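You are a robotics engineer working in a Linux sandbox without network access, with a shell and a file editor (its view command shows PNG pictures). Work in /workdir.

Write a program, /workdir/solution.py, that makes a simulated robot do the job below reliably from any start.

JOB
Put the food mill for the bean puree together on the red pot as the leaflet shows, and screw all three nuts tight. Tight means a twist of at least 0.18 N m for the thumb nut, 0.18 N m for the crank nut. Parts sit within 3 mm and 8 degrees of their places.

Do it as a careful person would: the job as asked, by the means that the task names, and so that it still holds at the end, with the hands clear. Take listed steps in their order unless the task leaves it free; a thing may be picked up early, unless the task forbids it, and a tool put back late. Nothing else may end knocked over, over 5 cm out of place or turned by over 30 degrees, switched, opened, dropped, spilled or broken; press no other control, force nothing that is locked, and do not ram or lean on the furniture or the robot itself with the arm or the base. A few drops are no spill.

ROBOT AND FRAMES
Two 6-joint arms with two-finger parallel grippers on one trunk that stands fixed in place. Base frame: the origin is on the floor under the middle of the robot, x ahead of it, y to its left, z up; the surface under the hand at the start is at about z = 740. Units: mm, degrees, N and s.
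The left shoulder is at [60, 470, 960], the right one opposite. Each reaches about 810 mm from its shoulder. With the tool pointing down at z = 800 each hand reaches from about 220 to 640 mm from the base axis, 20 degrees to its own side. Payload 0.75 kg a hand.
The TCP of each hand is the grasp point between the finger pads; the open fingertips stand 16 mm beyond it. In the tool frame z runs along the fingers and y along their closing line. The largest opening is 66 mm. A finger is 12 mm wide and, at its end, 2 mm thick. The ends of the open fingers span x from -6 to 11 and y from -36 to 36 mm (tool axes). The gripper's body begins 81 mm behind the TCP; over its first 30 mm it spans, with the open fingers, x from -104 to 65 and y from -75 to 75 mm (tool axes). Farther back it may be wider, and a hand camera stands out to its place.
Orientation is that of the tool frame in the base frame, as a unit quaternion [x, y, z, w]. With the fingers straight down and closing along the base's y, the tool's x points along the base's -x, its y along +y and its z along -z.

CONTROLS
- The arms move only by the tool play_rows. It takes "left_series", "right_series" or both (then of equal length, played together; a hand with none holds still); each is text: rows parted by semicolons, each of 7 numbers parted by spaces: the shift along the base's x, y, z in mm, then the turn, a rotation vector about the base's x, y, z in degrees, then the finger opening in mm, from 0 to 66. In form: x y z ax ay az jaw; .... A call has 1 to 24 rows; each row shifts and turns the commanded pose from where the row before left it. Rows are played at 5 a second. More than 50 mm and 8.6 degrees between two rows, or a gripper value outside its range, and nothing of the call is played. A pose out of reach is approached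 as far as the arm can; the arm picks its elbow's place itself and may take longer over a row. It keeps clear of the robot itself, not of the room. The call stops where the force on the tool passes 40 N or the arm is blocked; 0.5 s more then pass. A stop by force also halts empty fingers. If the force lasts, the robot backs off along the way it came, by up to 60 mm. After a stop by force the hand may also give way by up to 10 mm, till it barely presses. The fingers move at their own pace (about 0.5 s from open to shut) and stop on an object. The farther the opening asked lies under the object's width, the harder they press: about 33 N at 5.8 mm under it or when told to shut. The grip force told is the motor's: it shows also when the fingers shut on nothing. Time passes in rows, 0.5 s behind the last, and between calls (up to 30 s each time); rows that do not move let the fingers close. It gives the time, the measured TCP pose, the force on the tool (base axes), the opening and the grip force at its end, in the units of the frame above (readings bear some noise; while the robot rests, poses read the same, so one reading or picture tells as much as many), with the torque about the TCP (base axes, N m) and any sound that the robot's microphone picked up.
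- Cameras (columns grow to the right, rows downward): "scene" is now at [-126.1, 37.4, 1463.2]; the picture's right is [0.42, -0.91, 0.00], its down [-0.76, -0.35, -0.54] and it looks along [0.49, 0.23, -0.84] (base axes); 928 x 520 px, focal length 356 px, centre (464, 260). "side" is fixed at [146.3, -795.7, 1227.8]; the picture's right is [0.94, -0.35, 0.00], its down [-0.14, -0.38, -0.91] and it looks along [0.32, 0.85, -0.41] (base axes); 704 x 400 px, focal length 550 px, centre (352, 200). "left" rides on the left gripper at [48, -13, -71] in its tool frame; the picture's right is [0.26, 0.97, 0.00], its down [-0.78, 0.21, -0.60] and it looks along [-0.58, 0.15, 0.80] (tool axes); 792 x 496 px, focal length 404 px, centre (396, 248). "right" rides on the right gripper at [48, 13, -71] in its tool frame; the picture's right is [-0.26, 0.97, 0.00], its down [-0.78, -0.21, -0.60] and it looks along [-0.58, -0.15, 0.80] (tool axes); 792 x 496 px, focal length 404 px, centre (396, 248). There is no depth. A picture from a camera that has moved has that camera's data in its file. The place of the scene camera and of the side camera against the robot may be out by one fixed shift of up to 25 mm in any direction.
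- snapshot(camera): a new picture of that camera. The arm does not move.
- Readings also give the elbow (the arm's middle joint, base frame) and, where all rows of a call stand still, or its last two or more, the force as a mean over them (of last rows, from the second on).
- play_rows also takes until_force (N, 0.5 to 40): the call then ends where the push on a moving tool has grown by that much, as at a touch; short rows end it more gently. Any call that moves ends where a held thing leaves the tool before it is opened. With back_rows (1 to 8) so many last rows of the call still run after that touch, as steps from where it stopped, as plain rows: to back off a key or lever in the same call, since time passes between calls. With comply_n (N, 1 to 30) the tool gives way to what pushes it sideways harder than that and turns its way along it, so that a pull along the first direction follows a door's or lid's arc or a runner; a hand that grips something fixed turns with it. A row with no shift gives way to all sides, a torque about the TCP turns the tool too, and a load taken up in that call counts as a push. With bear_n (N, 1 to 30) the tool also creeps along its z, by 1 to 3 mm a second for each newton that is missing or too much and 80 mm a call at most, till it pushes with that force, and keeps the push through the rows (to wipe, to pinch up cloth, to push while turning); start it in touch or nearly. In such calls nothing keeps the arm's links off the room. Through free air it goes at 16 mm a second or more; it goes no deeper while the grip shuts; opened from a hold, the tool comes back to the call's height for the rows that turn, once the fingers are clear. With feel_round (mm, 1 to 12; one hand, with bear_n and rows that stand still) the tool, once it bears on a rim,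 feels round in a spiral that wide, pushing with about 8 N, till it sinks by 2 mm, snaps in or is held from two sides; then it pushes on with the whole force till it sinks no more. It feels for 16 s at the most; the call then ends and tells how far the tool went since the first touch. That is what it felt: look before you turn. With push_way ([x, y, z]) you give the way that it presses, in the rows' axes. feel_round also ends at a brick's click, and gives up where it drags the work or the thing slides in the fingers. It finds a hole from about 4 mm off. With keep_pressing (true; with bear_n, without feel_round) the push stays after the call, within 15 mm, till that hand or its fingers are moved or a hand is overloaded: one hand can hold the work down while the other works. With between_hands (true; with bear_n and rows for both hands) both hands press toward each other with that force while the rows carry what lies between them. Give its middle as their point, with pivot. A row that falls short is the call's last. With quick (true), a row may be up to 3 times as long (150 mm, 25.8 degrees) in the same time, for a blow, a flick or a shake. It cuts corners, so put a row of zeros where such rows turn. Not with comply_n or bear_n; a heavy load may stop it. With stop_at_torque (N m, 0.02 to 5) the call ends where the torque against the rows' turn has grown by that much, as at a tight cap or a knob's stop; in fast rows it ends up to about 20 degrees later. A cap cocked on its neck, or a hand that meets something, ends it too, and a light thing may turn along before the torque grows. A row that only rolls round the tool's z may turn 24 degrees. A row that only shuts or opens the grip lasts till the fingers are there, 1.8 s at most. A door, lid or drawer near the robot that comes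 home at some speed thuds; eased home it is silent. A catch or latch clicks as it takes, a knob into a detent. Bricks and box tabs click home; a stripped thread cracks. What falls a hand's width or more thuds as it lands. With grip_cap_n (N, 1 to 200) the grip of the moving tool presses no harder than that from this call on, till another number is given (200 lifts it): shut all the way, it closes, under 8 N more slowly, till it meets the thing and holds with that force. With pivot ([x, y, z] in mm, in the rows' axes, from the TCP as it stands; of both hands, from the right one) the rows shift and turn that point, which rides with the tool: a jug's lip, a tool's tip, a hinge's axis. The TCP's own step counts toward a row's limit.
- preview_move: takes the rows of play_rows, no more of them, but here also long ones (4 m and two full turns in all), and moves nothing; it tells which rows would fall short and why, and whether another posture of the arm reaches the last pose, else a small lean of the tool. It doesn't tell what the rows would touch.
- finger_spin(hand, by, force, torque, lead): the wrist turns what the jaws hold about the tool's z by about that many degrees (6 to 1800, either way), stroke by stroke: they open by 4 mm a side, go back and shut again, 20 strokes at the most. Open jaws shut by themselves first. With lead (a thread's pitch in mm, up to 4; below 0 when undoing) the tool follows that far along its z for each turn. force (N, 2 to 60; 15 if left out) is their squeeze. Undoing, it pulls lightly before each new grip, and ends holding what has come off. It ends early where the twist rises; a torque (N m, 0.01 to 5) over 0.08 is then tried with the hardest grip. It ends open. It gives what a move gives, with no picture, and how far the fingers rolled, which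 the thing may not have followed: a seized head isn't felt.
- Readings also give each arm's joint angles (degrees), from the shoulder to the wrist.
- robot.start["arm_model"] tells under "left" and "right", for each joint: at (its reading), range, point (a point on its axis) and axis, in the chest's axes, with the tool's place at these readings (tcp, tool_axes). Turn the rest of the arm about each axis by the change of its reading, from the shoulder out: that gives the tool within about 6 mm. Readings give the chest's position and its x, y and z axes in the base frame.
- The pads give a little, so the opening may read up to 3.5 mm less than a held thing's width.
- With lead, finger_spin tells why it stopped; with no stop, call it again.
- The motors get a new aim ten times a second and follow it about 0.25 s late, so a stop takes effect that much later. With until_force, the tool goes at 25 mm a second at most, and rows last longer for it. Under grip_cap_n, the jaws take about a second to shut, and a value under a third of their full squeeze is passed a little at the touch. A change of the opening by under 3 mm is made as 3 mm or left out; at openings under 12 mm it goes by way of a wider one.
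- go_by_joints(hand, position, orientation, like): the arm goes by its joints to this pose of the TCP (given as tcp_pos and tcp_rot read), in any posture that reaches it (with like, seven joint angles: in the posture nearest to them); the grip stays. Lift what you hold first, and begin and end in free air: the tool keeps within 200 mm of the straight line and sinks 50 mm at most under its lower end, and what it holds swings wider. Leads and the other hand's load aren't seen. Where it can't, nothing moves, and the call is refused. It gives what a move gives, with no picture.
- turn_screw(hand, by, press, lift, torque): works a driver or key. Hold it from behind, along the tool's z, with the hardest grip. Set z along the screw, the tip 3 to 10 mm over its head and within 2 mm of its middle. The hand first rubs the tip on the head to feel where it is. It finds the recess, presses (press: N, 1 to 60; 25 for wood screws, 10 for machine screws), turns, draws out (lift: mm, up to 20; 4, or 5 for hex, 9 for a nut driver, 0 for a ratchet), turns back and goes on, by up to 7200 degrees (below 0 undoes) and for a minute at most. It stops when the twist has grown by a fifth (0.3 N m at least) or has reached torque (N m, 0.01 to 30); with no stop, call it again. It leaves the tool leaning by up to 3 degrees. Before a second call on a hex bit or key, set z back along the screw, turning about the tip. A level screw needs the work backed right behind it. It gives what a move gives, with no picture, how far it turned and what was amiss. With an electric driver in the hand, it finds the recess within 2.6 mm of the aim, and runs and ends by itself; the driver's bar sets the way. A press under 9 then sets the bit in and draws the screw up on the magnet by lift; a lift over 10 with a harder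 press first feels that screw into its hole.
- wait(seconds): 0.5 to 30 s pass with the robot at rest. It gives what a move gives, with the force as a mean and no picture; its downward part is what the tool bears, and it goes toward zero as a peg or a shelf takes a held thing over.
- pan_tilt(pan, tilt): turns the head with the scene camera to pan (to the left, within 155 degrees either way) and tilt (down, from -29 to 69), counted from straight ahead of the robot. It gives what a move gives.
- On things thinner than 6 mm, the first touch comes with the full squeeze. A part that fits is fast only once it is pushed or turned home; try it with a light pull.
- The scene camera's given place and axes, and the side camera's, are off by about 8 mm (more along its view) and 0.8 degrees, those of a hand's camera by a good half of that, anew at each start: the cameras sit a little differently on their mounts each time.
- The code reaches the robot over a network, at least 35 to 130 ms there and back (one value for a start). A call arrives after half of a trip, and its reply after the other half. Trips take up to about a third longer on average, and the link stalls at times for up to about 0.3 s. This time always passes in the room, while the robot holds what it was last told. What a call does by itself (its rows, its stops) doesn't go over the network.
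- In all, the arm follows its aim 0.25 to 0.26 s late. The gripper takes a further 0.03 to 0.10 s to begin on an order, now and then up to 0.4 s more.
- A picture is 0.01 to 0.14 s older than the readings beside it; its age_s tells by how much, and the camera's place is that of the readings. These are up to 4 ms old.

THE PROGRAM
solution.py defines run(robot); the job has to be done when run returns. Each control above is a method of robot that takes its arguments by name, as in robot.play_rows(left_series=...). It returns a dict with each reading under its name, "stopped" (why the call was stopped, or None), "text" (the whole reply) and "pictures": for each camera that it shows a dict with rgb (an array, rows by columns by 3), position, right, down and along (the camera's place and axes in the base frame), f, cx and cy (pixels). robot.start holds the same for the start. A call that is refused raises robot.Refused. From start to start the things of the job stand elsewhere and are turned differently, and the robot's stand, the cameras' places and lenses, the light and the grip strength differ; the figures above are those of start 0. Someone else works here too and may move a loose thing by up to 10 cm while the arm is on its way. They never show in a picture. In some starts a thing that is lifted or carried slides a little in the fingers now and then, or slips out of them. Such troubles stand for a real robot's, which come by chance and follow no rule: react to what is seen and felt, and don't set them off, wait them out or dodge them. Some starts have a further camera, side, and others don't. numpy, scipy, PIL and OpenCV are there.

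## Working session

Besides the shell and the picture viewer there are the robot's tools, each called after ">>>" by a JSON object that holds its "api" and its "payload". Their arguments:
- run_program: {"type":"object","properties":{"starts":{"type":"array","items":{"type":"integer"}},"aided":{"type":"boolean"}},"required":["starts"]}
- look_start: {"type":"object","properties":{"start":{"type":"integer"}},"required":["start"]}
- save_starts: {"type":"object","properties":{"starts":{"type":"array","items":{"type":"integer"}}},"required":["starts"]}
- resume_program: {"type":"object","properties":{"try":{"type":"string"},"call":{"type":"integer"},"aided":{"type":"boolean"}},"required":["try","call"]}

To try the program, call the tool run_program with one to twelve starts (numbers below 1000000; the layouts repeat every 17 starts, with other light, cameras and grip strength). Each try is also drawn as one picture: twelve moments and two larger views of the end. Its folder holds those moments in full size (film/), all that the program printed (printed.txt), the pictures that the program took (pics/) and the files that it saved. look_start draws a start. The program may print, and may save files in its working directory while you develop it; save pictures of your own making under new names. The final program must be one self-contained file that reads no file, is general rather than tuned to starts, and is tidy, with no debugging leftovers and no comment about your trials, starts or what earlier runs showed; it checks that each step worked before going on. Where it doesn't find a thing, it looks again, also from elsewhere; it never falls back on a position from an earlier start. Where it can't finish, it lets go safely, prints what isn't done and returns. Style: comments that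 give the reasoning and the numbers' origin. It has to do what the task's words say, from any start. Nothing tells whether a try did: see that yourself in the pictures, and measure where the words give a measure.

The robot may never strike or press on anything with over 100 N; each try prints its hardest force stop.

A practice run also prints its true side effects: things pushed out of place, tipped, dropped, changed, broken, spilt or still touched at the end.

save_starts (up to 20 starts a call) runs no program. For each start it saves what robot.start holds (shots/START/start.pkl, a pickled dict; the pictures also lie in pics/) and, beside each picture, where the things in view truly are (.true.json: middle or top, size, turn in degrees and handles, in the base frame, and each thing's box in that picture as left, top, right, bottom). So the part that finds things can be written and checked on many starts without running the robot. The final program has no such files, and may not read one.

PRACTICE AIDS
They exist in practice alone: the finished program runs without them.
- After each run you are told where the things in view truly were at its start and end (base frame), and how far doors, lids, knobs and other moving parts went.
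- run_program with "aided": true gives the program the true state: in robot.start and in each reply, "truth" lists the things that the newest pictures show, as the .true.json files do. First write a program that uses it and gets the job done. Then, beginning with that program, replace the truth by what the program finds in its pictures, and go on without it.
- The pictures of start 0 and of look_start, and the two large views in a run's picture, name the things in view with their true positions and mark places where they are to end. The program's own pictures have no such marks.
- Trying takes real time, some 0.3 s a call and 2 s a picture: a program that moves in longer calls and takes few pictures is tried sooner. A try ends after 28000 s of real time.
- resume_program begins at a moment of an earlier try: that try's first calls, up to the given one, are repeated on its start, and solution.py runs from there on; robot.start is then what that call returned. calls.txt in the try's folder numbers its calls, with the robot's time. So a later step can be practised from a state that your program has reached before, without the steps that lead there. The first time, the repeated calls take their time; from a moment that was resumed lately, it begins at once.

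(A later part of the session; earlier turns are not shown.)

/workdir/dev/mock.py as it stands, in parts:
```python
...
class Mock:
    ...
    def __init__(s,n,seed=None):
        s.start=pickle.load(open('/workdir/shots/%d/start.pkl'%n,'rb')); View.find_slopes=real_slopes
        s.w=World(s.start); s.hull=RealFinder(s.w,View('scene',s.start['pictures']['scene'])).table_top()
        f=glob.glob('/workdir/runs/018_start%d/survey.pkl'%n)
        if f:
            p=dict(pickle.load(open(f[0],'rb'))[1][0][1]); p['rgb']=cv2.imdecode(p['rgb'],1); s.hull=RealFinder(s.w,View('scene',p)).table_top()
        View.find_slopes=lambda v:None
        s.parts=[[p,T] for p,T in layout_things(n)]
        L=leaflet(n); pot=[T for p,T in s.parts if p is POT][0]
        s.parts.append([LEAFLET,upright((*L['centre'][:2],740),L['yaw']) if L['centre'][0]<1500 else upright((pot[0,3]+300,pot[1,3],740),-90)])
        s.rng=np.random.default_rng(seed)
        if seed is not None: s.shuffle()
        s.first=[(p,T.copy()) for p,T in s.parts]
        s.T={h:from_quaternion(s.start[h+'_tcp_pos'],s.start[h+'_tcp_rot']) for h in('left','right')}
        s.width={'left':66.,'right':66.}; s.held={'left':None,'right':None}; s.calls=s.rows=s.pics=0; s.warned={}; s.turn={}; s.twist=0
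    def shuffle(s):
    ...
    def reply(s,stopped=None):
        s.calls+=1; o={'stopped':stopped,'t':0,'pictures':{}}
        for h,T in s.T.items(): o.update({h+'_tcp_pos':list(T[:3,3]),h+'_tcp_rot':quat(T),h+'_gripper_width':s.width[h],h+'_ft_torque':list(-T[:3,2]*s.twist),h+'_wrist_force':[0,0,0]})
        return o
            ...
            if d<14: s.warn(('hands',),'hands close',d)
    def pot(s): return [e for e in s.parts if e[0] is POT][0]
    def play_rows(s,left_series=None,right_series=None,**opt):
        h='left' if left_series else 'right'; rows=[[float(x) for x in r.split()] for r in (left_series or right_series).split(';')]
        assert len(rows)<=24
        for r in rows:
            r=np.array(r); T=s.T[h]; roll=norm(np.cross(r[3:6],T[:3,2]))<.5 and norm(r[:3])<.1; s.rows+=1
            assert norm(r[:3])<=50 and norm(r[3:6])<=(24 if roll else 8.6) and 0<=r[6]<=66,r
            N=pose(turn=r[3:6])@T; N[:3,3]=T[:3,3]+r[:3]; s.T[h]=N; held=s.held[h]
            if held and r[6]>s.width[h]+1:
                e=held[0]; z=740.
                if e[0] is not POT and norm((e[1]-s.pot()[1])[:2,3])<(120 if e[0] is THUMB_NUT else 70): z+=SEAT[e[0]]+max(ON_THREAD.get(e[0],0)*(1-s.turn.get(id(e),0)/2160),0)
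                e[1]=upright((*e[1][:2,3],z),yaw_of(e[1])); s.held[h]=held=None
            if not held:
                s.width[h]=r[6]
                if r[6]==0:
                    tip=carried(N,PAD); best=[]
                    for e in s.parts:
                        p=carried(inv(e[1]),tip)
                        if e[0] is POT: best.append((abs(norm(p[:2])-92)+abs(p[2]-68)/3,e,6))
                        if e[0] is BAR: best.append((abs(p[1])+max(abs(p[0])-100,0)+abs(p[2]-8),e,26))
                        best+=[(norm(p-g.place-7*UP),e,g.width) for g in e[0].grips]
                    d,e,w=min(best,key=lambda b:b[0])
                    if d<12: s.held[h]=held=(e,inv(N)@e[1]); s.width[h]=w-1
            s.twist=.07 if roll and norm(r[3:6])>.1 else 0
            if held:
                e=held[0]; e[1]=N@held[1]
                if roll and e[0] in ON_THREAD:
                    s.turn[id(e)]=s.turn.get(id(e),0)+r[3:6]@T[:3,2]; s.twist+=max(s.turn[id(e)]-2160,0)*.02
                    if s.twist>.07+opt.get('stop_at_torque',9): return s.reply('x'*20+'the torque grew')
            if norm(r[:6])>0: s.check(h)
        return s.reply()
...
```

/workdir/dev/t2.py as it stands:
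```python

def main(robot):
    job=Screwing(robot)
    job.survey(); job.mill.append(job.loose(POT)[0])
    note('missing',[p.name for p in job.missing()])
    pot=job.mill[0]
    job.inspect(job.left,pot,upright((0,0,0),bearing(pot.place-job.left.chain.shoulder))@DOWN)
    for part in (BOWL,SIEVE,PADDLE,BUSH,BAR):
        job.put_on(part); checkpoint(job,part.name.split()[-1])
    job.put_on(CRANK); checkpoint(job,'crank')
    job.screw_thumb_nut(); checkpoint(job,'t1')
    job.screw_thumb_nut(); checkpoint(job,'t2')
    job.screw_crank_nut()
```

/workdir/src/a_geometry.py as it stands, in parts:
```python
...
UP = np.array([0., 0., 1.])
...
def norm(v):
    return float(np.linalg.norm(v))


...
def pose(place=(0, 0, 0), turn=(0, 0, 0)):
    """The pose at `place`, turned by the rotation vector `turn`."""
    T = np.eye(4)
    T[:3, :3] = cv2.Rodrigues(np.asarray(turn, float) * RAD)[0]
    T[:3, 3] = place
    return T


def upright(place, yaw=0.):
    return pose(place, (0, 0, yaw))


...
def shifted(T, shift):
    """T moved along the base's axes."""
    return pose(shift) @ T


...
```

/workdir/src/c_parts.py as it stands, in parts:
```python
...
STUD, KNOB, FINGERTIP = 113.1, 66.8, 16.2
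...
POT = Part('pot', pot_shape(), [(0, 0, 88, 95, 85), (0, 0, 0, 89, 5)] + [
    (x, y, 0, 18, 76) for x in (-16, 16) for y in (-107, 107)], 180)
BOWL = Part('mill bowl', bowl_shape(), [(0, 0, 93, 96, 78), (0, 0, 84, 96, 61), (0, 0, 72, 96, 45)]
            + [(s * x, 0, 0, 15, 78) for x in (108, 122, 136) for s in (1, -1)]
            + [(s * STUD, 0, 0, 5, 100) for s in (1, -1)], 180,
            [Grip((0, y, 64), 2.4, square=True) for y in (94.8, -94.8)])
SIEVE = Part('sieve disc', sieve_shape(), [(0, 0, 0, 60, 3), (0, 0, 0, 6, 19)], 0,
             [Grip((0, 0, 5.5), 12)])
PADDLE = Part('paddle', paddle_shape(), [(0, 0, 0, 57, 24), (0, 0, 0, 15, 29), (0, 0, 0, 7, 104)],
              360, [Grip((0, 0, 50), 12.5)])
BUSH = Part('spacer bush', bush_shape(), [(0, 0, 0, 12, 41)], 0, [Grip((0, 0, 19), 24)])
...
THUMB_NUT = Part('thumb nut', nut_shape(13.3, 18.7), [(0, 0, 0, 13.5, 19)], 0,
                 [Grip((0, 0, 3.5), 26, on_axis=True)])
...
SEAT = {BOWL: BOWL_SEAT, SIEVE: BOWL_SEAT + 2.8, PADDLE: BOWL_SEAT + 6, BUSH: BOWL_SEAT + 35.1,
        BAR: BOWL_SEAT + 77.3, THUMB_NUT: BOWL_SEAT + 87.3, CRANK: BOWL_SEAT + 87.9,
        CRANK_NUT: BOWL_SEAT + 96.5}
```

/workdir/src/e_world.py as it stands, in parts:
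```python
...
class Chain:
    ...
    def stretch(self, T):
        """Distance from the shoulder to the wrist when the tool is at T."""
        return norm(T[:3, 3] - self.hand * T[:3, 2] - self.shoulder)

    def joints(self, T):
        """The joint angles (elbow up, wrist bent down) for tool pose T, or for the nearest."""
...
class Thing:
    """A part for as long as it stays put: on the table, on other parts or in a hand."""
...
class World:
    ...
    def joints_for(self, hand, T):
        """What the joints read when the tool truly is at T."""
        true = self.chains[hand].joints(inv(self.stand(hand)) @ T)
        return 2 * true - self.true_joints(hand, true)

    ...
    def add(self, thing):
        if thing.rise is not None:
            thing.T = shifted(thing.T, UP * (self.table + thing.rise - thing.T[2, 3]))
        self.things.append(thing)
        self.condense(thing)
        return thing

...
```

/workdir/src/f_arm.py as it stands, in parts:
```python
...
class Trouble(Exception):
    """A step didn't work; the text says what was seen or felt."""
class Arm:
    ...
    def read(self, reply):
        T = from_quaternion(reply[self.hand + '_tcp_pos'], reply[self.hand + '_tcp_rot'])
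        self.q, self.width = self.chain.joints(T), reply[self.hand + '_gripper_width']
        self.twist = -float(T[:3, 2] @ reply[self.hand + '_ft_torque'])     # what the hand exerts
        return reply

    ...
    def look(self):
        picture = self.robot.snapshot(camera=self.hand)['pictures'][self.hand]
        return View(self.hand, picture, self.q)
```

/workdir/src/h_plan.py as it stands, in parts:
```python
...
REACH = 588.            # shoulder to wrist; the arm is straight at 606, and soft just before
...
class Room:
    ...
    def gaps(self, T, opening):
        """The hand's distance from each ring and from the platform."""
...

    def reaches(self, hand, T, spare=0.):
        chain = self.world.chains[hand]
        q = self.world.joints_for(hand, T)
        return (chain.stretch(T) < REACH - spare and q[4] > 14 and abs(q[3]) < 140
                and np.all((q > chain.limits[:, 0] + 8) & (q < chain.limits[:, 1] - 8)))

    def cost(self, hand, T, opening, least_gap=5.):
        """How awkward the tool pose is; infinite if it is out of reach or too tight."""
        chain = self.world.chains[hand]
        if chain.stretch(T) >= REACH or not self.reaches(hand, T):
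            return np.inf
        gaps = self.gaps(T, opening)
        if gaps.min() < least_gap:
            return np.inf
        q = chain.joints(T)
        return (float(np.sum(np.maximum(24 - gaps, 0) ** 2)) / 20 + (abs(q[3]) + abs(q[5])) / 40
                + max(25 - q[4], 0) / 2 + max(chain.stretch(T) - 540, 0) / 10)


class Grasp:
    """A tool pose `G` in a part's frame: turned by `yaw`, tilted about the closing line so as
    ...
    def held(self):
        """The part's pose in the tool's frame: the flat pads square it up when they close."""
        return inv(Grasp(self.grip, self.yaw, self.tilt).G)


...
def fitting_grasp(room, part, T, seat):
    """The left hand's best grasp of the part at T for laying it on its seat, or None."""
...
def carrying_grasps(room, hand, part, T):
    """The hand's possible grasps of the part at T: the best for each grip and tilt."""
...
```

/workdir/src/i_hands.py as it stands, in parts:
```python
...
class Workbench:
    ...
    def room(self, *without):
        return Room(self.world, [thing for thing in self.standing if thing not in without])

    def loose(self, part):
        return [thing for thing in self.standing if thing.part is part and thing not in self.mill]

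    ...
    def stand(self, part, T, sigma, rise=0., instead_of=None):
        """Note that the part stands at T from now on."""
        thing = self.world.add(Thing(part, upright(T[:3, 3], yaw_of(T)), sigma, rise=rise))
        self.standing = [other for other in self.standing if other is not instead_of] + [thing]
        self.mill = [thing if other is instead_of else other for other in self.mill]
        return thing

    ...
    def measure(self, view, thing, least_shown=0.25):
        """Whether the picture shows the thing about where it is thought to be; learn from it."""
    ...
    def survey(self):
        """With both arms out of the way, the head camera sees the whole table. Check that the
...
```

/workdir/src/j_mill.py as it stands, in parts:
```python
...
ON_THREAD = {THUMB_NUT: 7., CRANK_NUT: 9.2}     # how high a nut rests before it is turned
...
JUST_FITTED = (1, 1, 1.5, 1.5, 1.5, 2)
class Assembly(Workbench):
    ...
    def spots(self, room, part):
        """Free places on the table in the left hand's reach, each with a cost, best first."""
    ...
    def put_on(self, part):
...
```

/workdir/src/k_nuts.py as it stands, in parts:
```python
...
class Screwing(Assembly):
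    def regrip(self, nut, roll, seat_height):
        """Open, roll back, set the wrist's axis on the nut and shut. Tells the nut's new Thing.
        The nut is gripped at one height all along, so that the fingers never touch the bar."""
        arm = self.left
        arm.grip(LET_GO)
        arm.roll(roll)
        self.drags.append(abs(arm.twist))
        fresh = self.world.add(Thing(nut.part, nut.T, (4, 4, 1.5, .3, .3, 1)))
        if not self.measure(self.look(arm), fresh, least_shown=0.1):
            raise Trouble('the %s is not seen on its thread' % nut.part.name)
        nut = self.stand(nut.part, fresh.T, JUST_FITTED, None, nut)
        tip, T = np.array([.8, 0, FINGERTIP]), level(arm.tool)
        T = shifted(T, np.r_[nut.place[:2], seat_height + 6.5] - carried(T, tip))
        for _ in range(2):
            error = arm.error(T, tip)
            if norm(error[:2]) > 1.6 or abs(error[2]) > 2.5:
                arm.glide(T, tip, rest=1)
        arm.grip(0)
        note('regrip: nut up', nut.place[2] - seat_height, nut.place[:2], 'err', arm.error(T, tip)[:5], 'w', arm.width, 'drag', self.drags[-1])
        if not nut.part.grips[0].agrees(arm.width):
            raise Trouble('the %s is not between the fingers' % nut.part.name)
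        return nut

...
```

```bash
cd /workdir && cat > /tmp/t.py <<'E'
def main(robot):
    job=Screwing(robot)
    job.survey(); job.mill.append(job.loose(POT)[0])
    for p in (BOWL,SIEVE,PADDLE): job.put_on(p)
    t=job.loose(BUSH)[0]; room=job.room(t); print(t.place,[(x.part.name,x.place) for x in job.standing])
    print([(c,g.yaw,g.tilt) for c,g in carrying_grasps(room,'right',BUSH,t.T)])
    print(len(job.spots(room,BUSH)),job.spots(room,BUSH)[:5])
    for c,spot in job.spots(room,BUSH)[:25]:
        print(c,spot,min((room.cost('right',upright(spot,y)@Grasp(BUSH.grips[0],0,35).G,48),y) for y in range(0,360,15)),fitting_grasp(room,BUSH,pose(spot),None))
E
T=/tmp/t.py python dev/mock.py 9 2>&1 | cut -c1-700 | head -32
```

```text
[597.09 -36.88 736.99] [('leaflet', array([731.89, 331.18, 737.  ])), ('bridge bar', array([270.83, 548.04, 737.  ])), ('crank', array([422.36,  39.65, 736.98])), ('crank nut', array([279.11, -59.95, 736.99])), ('thumb nut', array([278.03,  71.97, 737.  ])), ('thumb nut', array([289.07,   8.02, 736.99])), ('spacer bush', array([597.09, -36.88, 736.99])), ('pot', array([457.04, 259.98, 737.  ])), ('mill bowl', array([456.95, 260.05, 763.57])), ('sieve disc', array([457.5 , 259.92, 764.21])), ('paddle', array([457.42, 259.78, 764.41]))]
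[]
878 [(np.float64(6.036281306405705), array([352., -18., 737.])), (np.float64(7.382049597052884), array([352.,  -4., 737.])), (np.float64(7.443924175966587), array([352.,  10., 737.])), (np.float64(7.685356790536592), array([366.,  -4., 737.])), (np.float64(8.800041305229911), array([240., 150., 737.]))]
6.036281306405705 [352. -18. 737.] (np.float64(3.620565734305258), 90) <__main__.Grasp object at 0x7fef7511a6d0>
7.382049597052884 [352.  -4. 737.] (np.float64(3.4585377450129524), 90) <__main__.Grasp object at 0x7fef7511a6d0>
7.443924175966587 [352.  10. 737.] (np.float64(3.2365064616639643), 30) <__main__.Grasp object at 0x7fef7511a6d0>
7.685356790536592 [366.  -4. 737.] (np.float64(3.382195687980464), 90) <__main__.Grasp object at 0x7fef7511a6d0>
8.800041305229911 [240. 150. 737.] (np.float64(12.626973235481046), 120) <__main__.Grasp object at 0x7fef7511a350>
9.079466638037196 [254. 136. 737.] (np.float64(6.134036221003518), 120) <__main__.Grasp object at 0x7fef7511a450>
9.136914906148425 [254. 150. 737.] (np.float64(13.86936153612736), 105) <__main__.Grasp object at 0x7fef7511a450>
9.496686953326702 [268. 150. 737.] (np.float64(5.291021377277305), 105) <__main__.Grasp object at 0x7fef7511a5d0>
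9.628543617579425 [310. 136. 737.] (np.float64(10.862253303611869), 75) <__main__.Grasp object at 0x7fef7511a750>
9.878907099581028 [282. 150. 737.] (np.float64(3.037234772354308), 90) <__main__.Grasp object at 0x7fef7511a650>
9.92140849533186 [240. 164. 737.] (inf, 0) <__main__.Grasp object at 0x7fef7511a350>
10.251445431067433 [254. 164. 737.] (np.float64(15.032664311019715), 105) <__main__.Grasp object at 0x7fef7511a450>
10.283109737262635 [296. 150. 737.] (np.float64(7.423129392860844), 90) <__main__.Grasp object at 0x7fef7511a750>
10.604006650200631 [268. 164. 737.] (np.float64(6.418565407550689), 105) <__main__.Grasp object at 0x7fef7511a5d0>
10.609991429661463 [324. 136. 737.] (np.float64(12.336834898808254), 45) <__main__.Grasp object at 0x7fef7511a4d0>
10.708816377860899 [310. 150. 737.] (np.float64(9.57601747151614), 75) <__main__.Grasp object at 0x7fef7511a750>
10.978666571392276 [282. 164. 737.] (np.float64(4.734079841819726), 90) <__main__.Grasp object at 0x7fef7511a6d0>
11.044625076808217 [240. 178. 737.] (inf, 0) <__main__.Grasp object at 0x7fef7511a350>
11.155537967723575 [324. 150. 737.] (np.float64(8.780315283753872), 60) <__main__.Grasp object at 0x7fef75119ed0>
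11.193333251373614 [296. 136. 737.] (np.float64(9.732255825419909), 75) <__main__.Grasp object at 0x7fef7511a6d0>
11.236914448401079 [268. 136. 737.] (np.float64(3.624194913583022), 105) <__main__.Grasp object at 0x7fef7511a5d0>
11.36808592733224 [254. 178. 737.] (inf, 0) <__main__.Grasp object at 0x7fef7511a450>
11.374984602116646 [296. 164. 737.] (np.float64(5.0661006044044345), 90) <__main__.Grasp object at 0x7fef7511a4d0>
11.493431020731869 [338. -18. 737.] (np.float64(3.7702847775669412), 120) <__main__.Grasp object at 0x7fef7511a6d0>
11.622777120950976 [338. 150. 737.] (np.float64(9.368275326930721), 45) <__main__.Grasp object at 0x7fef75119ed0>
=== 9 calls 129 rows 908 pics 38 cpu 6
plan mill bowl ('left', 180, 0, 0, False)
plan sieve disc ('right', 165, 28, 0, array([310., 150.]))
plan sieve disc ('left', 45, 0, 0, False)
```

```bash
cd /workdir && cat > /tmp/t.py <<'E'
def main(robot):
    job=Screwing(robot)
    job.survey(); job.mill.append(job.loose(POT)[0])
    for p in (BOWL,SIEVE,PADDLE): job.put_on(p)
    t=job.loose(BUSH)[0]; room=job.room(t); print(t.T, job.world.values)
    for y in range(0,360,15):
        T=t.T@Grasp(BUSH.grips[0],y,35).G
        if job.right.chain.stretch(T)<600: print(y,job.right.chain.stretch(T),job.world.joints_for('right',T),room.gaps(T,48).min())
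E
T=/tmp/t.py python dev/mock.py 9 2>&1 | cut -c1-700 | head -32
```

```text
[[  0.45  -0.89  -0.   597.09]
 [  0.89   0.45  -0.   -36.88]
 [  0.    -0.     1.   736.99]
 [  0.     0.     0.     1.  ]] [-3.   -0.03 -0.1   0.19 -0.    0.01  0.   -0.03  0.18 -0.05  0.01 -0.11 -0.01  0.   -0.1   0.1   0.    0.    0.   -0.11 -0.16 -1.65  0.02  0.02  0.   -0.19 -1.82  0.9  -0.02  0.01  0.02 -0.02  0.1
 -0.02 -0.01 -0.06 -0.06  0.   -0.04  0.01  0.   -0.    0.    0.    0.1  -0.47 -0.   -0.   -0.    0.13  1.65  2.31 -0.01 -0.01 -0.02  0.    0.    0.    0.    0.    0.    0.    0.    0.    0.    0.
  0.    0.    0.    0.    0.    0.    0.  ]
0 584.2552306521886 [ 34.14  65.66  42.01  23.83  43.37 -42.07] 118.95730994148671
300 598.4280887617783 [ 45.57  71.86  29.37 -28.28  54.98  54.19] 75.71905120729016
315 581.225091963916 [ 43.07  64.63  44.11 -21.76  40.96  37.8 ] 73.59173658279978
330 572.6616842693671 [40.11 62.04 49.41 -7.28 33.98 11.94] 87.54235529875224
345 573.7124335173731 [ 37.02  62.34  48.8   11.07  34.87 -18.1 ] 112.50176841702321
=== 9 calls 129 rows 908 pics 38 cpu 9
plan mill bowl ('left', 180, 0, 0, False)
plan sieve disc ('right', 165, 28, 0, array([310., 150.]))
plan sieve disc ('left', 45, 0, 0, False)
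plan paddle ('right', 285, 28, 0, array([310., 150.]))
plan paddle ('left', 105, 0, 0, False)
```

```bash
cd /workdir && cat >> /tmp/t.py <<'E'
    print(job.right.chain.limits)
    T=t.T@Grasp(BUSH.grips[0],330,35).G; print(room.cost('right',T,48),room.reaches('right',T))
E
T=/tmp/t.py python dev/mock.py 9 2>&1 | cut -c1-700 | sed -n 12,22p
```

```text
[[-175.  175.]
 [-104.   70.]
 [   2.  178.]
 [-175.  175.]
 [-105.  126.]
 [-175.  175.]]
inf False
=== 9 calls 129 rows 908 pics 38 cpu 9
plan mill bowl ('left', 180, 0, 0, False)
plan sieve disc ('right', 165, 28, 0, array([310., 150.]))
plan sieve disc ('left', 45, 0, 0, False)
```

```bash
cd /workdir && python - <<'E'
p='/workdir/src/h_plan.py'; s=open(p).read()
old=s[s.index('    def reaches(self, hand, T, spare=0.):'):s.index('        gaps = self.gaps(T, opening)')]
new='''    def cost(self, hand, T, opening, least_gap=5.):
        """How awkward the tool pose is; infinite if it is out of reach or too tight."""
        chain = self.world.chains[hand]
        if chain.stretch(T) >= REACH:
            return np.inf
        q = self.world.joints_for(hand, T)
        spare = np.minimum(q - chain.limits[:, 0], chain.limits[:, 1] - q)
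        if q[4] < 14 or abs(q[3]) > 140 or np.any(spare < (8, 3, 8, 8, 8, 8)):
            return np.inf
'''
s=s.replace(old,new).replace('''        q = chain.joints(T)
        return (float''','''        return (float''')
open(p,'w').write(s)
E
grep -n "reaches(" src/*.py; T=dev/t2.py python dev/mock.py 9 2>&1 | cut -c1-200 | tail -50
```

```text
=== 9 calls 275 rows 1840 pics 83 cpu 10
plan mill bowl ('left', 180, 0, 0, False)
plan sieve disc ('right', 165, 28, 0, array([310., 150.]))
plan sieve disc ('left', 45, 0, 0, False)
plan paddle ('right', 285, 28, 0, array([310., 150.]))
plan paddle ('left', 105, 0, 0, False)
plan spacer bush ('right', 330, 35, 0, array([352.,  10.]))
plan spacer bush ('left', 240, 0, 0, False)
plan bridge bar ('left', 180, 0, -8, False)
plan crank ('left', 180, 0, 0, False)
   !! left hand near bridge bar 0.0 (call 226)
plan thumb nut ('left', 90, 0, 0, False)
Traceback (most recent call last):
  File "/workdir/dev/../src/k_nuts.py", line 82, in screw_thumb_nut
    self.screw(*self.set_nut(THUMB_NUT, STROKE), STROKE)
    ~~~~~~~~~~^^^^^^^^^^^^^^^^^^^^^^^^^^^^^^^^^^^^^^^^^^
  File "/workdir/dev/../src/k_nuts.py", line 64, in screw
    nut = self.regrip(nut, rolls[0], height)
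  File "/workdir/dev/../src/k_nuts.py", line 23, in regrip
    raise Trouble('the %s is not seen on its thread' % nut.part.name)
Trouble: the thumb nut is not seen on its thread
```

```bash
cd /workdir && python - <<'E'
p='/workdir/dev/mock.py'; s=open(p).read()
s=s.replace("s.width={'left':66.","s.C=dict(s.T); s.width={'left':66.")
s=s.replace("r=np.array(r); T=s.T[h];","r=np.array(r); T=s.C[h];")
s=s.replace("N[:3,3]=T[:3,3]+r[:3]; s.T[h]=N; held=s.held[h]","""N[:3,3]=T[:3,3]+r[:3]; s.C[h]=N; held=s.held[h]
            if held: N=shifted(N,UP*max(s.floor(held[0])-(N@held[1])[2,3],0))
            s.T[h]=N""")
s=s.replace("""                e=held[0]; z=740.
                if e[0] is not POT and norm((e[1]-s.pot()[1])[:2,3])<(120 if e[0] is THUMB_NUT else 70): z+=SEAT[e[0]]+max(ON_THREAD.get(e[0],0)*(1-s.turn.get(id(e),0)/2160),0)
                e[1]=upright((*e[1][:2,3],z)""","""                e=held[0]
                e[1]=upright((*e[1][:2,3],s.floor(e))""")
s=s.replace("    def pot(s):","""    def floor(s,e):
        d=norm((e[1]-s.pot()[1])[:2,3])
        if e[0] is POT or abs(d-STUD*(e[0] is THUMB_NUT))>8: return 740.
        return 740+SEAT[e[0]]+max(ON_THREAD.get(e[0],0)*(1-s.turn.get(id(e),0)/2160),0)
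    def pot(s):""")
s=s.replace("return s.reply('x'*20+'the torque grew')","s.C[h]=N; return s.reply('x'*20+'the torque grew')")
open(p,'w').write(s)
E
V=1 T=dev/t2.py python dev/mock.py 9 2>&1 | cut -c1-200 | tail -50
```

```text
inserted [ 0.1 -0.1  0.  -0.4 -0.  -0. ]
seen ['pot', 'mill bowl', 'paddle', 'bridge bar']
placed bridge bar [ 0.1 -0.3  0.   0.  -0.   0. ]
plan crank ('left', 180, 0, 0, False)
gripped crank 23 [-0.  0. -0.]
  in hand [ 0.  0.  0. -0.  0. -0.]
  in hand [ 0.  0.  0. -0.  0.  0.]
seen ['mill bowl', 'bridge bar']
  in hand [ 0. -0. -0.  0.  0. -0.]
seen ['mill bowl', 'paddle', 'bridge bar']
  in hand [ 0. -0.  0.  0.  0. -0.]
seen ['mill bowl', 'paddle', 'bridge bar']
lined up [ 0. -0. 20. -0. -0.  0.]
pushed to 8.5 [ 0.  -0.   8.5 -0.  -0.   0. ]
   !! left hand near bridge bar 2.6 (call 226)
pushed to -3.0 [ 0.  0. -0. -0. -0.  0.]
  in hand [-0.  0.  0.  0. -0. -0.]
inserted [ 0.  0. -0. -0. -0.  0.]
seen ['pot', 'mill bowl', 'paddle', 'bridge bar', 'crank']
placed crank [ 0.  0. -0. -0. -0.  0.]
plan thumb nut ('left', 90, 0, 0, False)
gripped thumb nut 25 [-0.  0.  0.]
  in hand [-0. -0. -0. -0.  0.  0.]
  in hand [ 0. -0. -0. -0.  0.  0.]
seen ['mill bowl', 'paddle', 'bridge bar', 'crank']
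  in hand [ 0. -0. -0. -0.  0.  0.]
seen ['mill bowl', 'paddle', 'bridge bar', 'crank']
  in hand [ 0. -0. -0. -0. -0.  0.]
seen ['mill bowl', 'paddle', 'bridge bar', 'crank']
lined up [ 0.   0.  17.2 -0.   0.  -0. ]
pushed to 4.0 [ 0.  0.  7. -0.  0. -0.]
  in hand [ 0. -0. -0. -0. -0.  0.]
inserted [ 0.  0.  7. -0.  0. -0.]
stroke 0.3 0.1 None
regrip: nut up 7.0 [439.3 371.7] err [ 0.7 -0.4  1.   0.  -0. ] w 25 drag 0.1
stroke 1.2 0.1 None
regrip: nut up 7.0 [439.3 371.7] err [ 0.7 -0.4  1.   0.  -0. ] w 25 drag 0.1
stroke 2.1 0.1 None
regrip: nut up 7.0 [439.3 371.7] err [ 0.7 -0.4  1.   0.  -0. ] w 25 drag 0.1
stroke 3.0 0.1 None
Traceback (most recent call last):
  File "/workdir/dev/../src/k_nuts.py", line 82, in screw_thumb_nut
    self.screw(*self.set_nut(THUMB_NUT, STROKE), STROKE)
    ~~~~~~~~~~^^^^^^^^^^^^^^^^^^^^^^^^^^^^^^^^^^^^^^^^^^
  File "/workdir/dev/../src/k_nuts.py", line 64, in screw
    nut = self.regrip(nut, rolls[0], height)
  File "/workdir/dev/../src/k_nuts.py", line 23, in regrip
    raise Trouble('the %s is not seen on its thread' % nut.part.name)
Trouble: the thumb nut is not seen on its thread
```

```bash
cd /workdir && python - <<'E'
p='/workdir/src/k_nuts.py'; s=open(p).read()
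s=s.replace('''        fresh = self.world.add(Thing(nut.part, nut.T, (4, 4, 1.5, .3, .3, 1)))
        if not self.measure(self.look(arm), fresh, least_shown=0.1):
            raise Trouble('the %s is not seen on its thread' % nut.part.name)
        nut = self.stand(nut.part, fresh.T, JUST_FITTED, None, nut)
''','''        nut = self.stand(nut.part, nut.T, (4, 4, 1.5, .3, .3, 1), None, nut)
        if not self.measure(self.look(arm), nut, least_shown=0.1):
            raise Trouble('the %s is not seen on its thread' % nut.part.name)
''')
open(p,'w').write(s)
E
V=1 T=dev/t2.py python dev/mock.py 9 2>&1 | cut -c1-200 | tail -60
```

```text
regrip: nut up 5.0 [474.7 148.3] err [ 0.5 -0.6  1.  -0.  -0. ] w 25 drag 0.1
   !! left hand near crank 0.0 (call 343)
stroke 2.7 0.1 None
regrip: nut up 3.9 [474.7 148.3] err [ 0.5 -0.6  1.  -0.  -0. ] w 25 drag 0.1
   !! left hand near crank 0.0 (call 349)
stroke 3.6 0.1 None
regrip: nut up 2.8 [474.7 148.3] err [ 0.5 -0.6  1.  -0.  -0. ] w 25 drag 0.1
   !! left hand near crank 0.0 (call 355)
stroke 4.5 0.1 None
regrip: nut up 1.8 [474.7 148.3] err [ 0.5 -0.6  1.  -0.  -0. ] w 25 drag 0.1
   !! left hand near crank 0.0 (call 361)
stroke 5.5 0.1 None
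regrip: nut up 0.7 [474.7 148.3] err [ 0.5 -0.6  1.  -0.  -0. ] w 25 drag 0.1
   !! left hand near crank 0.0 (call 364)
stroke 6.0 0.2 the torque grew
regrip: nut up 0.1 [474.7 148.3] err [-0.7  0.5  1.  -0.  -0. ] w 25 drag 0.1
tighten 0.1 [0.  0.2 0.3 0.3]
seen ['mill bowl', 'paddle', 'bridge bar', 'crank', 'thumb nut', 'thumb nut']
fork inf [463.  187.9 890.6] [ 0.6  0.8 -0.3]
rolls 98.1 (-166.0, 38.118931416915984)
plan crank nut ('left', 75, 0, 0, False)
gripped crank nut 27 [ 0. -0. -0.]
  in hand [-0. -0.  0. -0.  0.  0.]
  in hand [ 0. -0. -0. -0. -0.  0.]
seen ['mill bowl', 'paddle', 'bridge bar', 'crank', 'thumb nut']
  in hand [ 0. -0. -0. -0. -0.  0.]
seen ['mill bowl', 'paddle', 'bridge bar', 'crank', 'thumb nut']
  in hand [ 0. -0. -0. -0. -0.  0.]
seen ['mill bowl', 'paddle', 'bridge bar', 'crank', 'thumb nut']
lined up [ 0.   0.  18.1 -0.   0.   0. ]
pushed to 6.2 [ 0.   0.   9.2 -0.   0.   0. ]
  in hand [ 0. -0. -0. -0. -0.  0.]
inserted [ 0.   0.   9.2 -0.   0.   0. ]
knob [ 0.  0. -0. -0.  0. -0.]
knob [-0. -0. -0. -0.  0. -0.]
   !! hands close 1.9 (call 406)
stroke 0.5 0.1 None
regrip: nut up 8.5 [457. 260.] err [-0.1 -0.2 -0.  -0.   0. ] w 27 drag 0.1
stroke 1.0 0.1 None
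regrip: nut up 7.7 [455.8 261. ] err [ 1.1 -1.1  0.  -0.   0. ] w 27 drag 0.1
stroke 1.6 0.1 None
regrip: nut up 6.8 [456.5 259.6] err [ 0.4  0.2  0.  -0.   0. ] w 27 drag 0.1
stroke 2.2 0.1 None
regrip: nut up 5.9 [456.5 261.1] err [ 0.5 -1.3  0.  -0.   0. ] w 27 drag 0.1
stroke 2.7 0.1 None
regrip: nut up 5.0 [455.9 259.7] err [ 1.   0.1  0.  -0.   0. ] w 27 drag 0.1
stroke 3.3 0.1 None
regrip: nut up 4.2 [457.  260.8] err [-0.1 -0.9  0.  -0.   0. ] w 27 drag 0.1
stroke 3.9 0.1 None
regrip: nut up 3.3 [455.5 260.3] err [ 1.4 -0.4  0.  -0.   0. ] w 27 drag 0.1
stroke 4.4 0.1 None
regrip: nut up 2.4 [457.  260.1] err [-0.1 -0.3  0.  -0.   0. ] w 27 drag 0.1
stroke 5.0 0.1 None
regrip: nut up 1.6 [455.7 260.9] err [ 1.2 -1.   0.  -0.   0. ] w 27 drag 0.1
stroke 5.6 0.1 None
regrip: nut up 0.7 [456.6 259.7] err [ 0.3  0.2  0.  -0.   0. ] w 27 drag 0.1
stroke 6.0 0.3 the torque grew
regrip: nut up 0.0 [455.9 261. ] err [-0.4 -0.7  0.  -0.   0. ] w 27 drag 0.1
tighten 0.1 [0.  0.3 0.4]
seen ['mill bowl', 'paddle', 'bridge bar', 'crank', 'thumb nut', 'crank nut']
```

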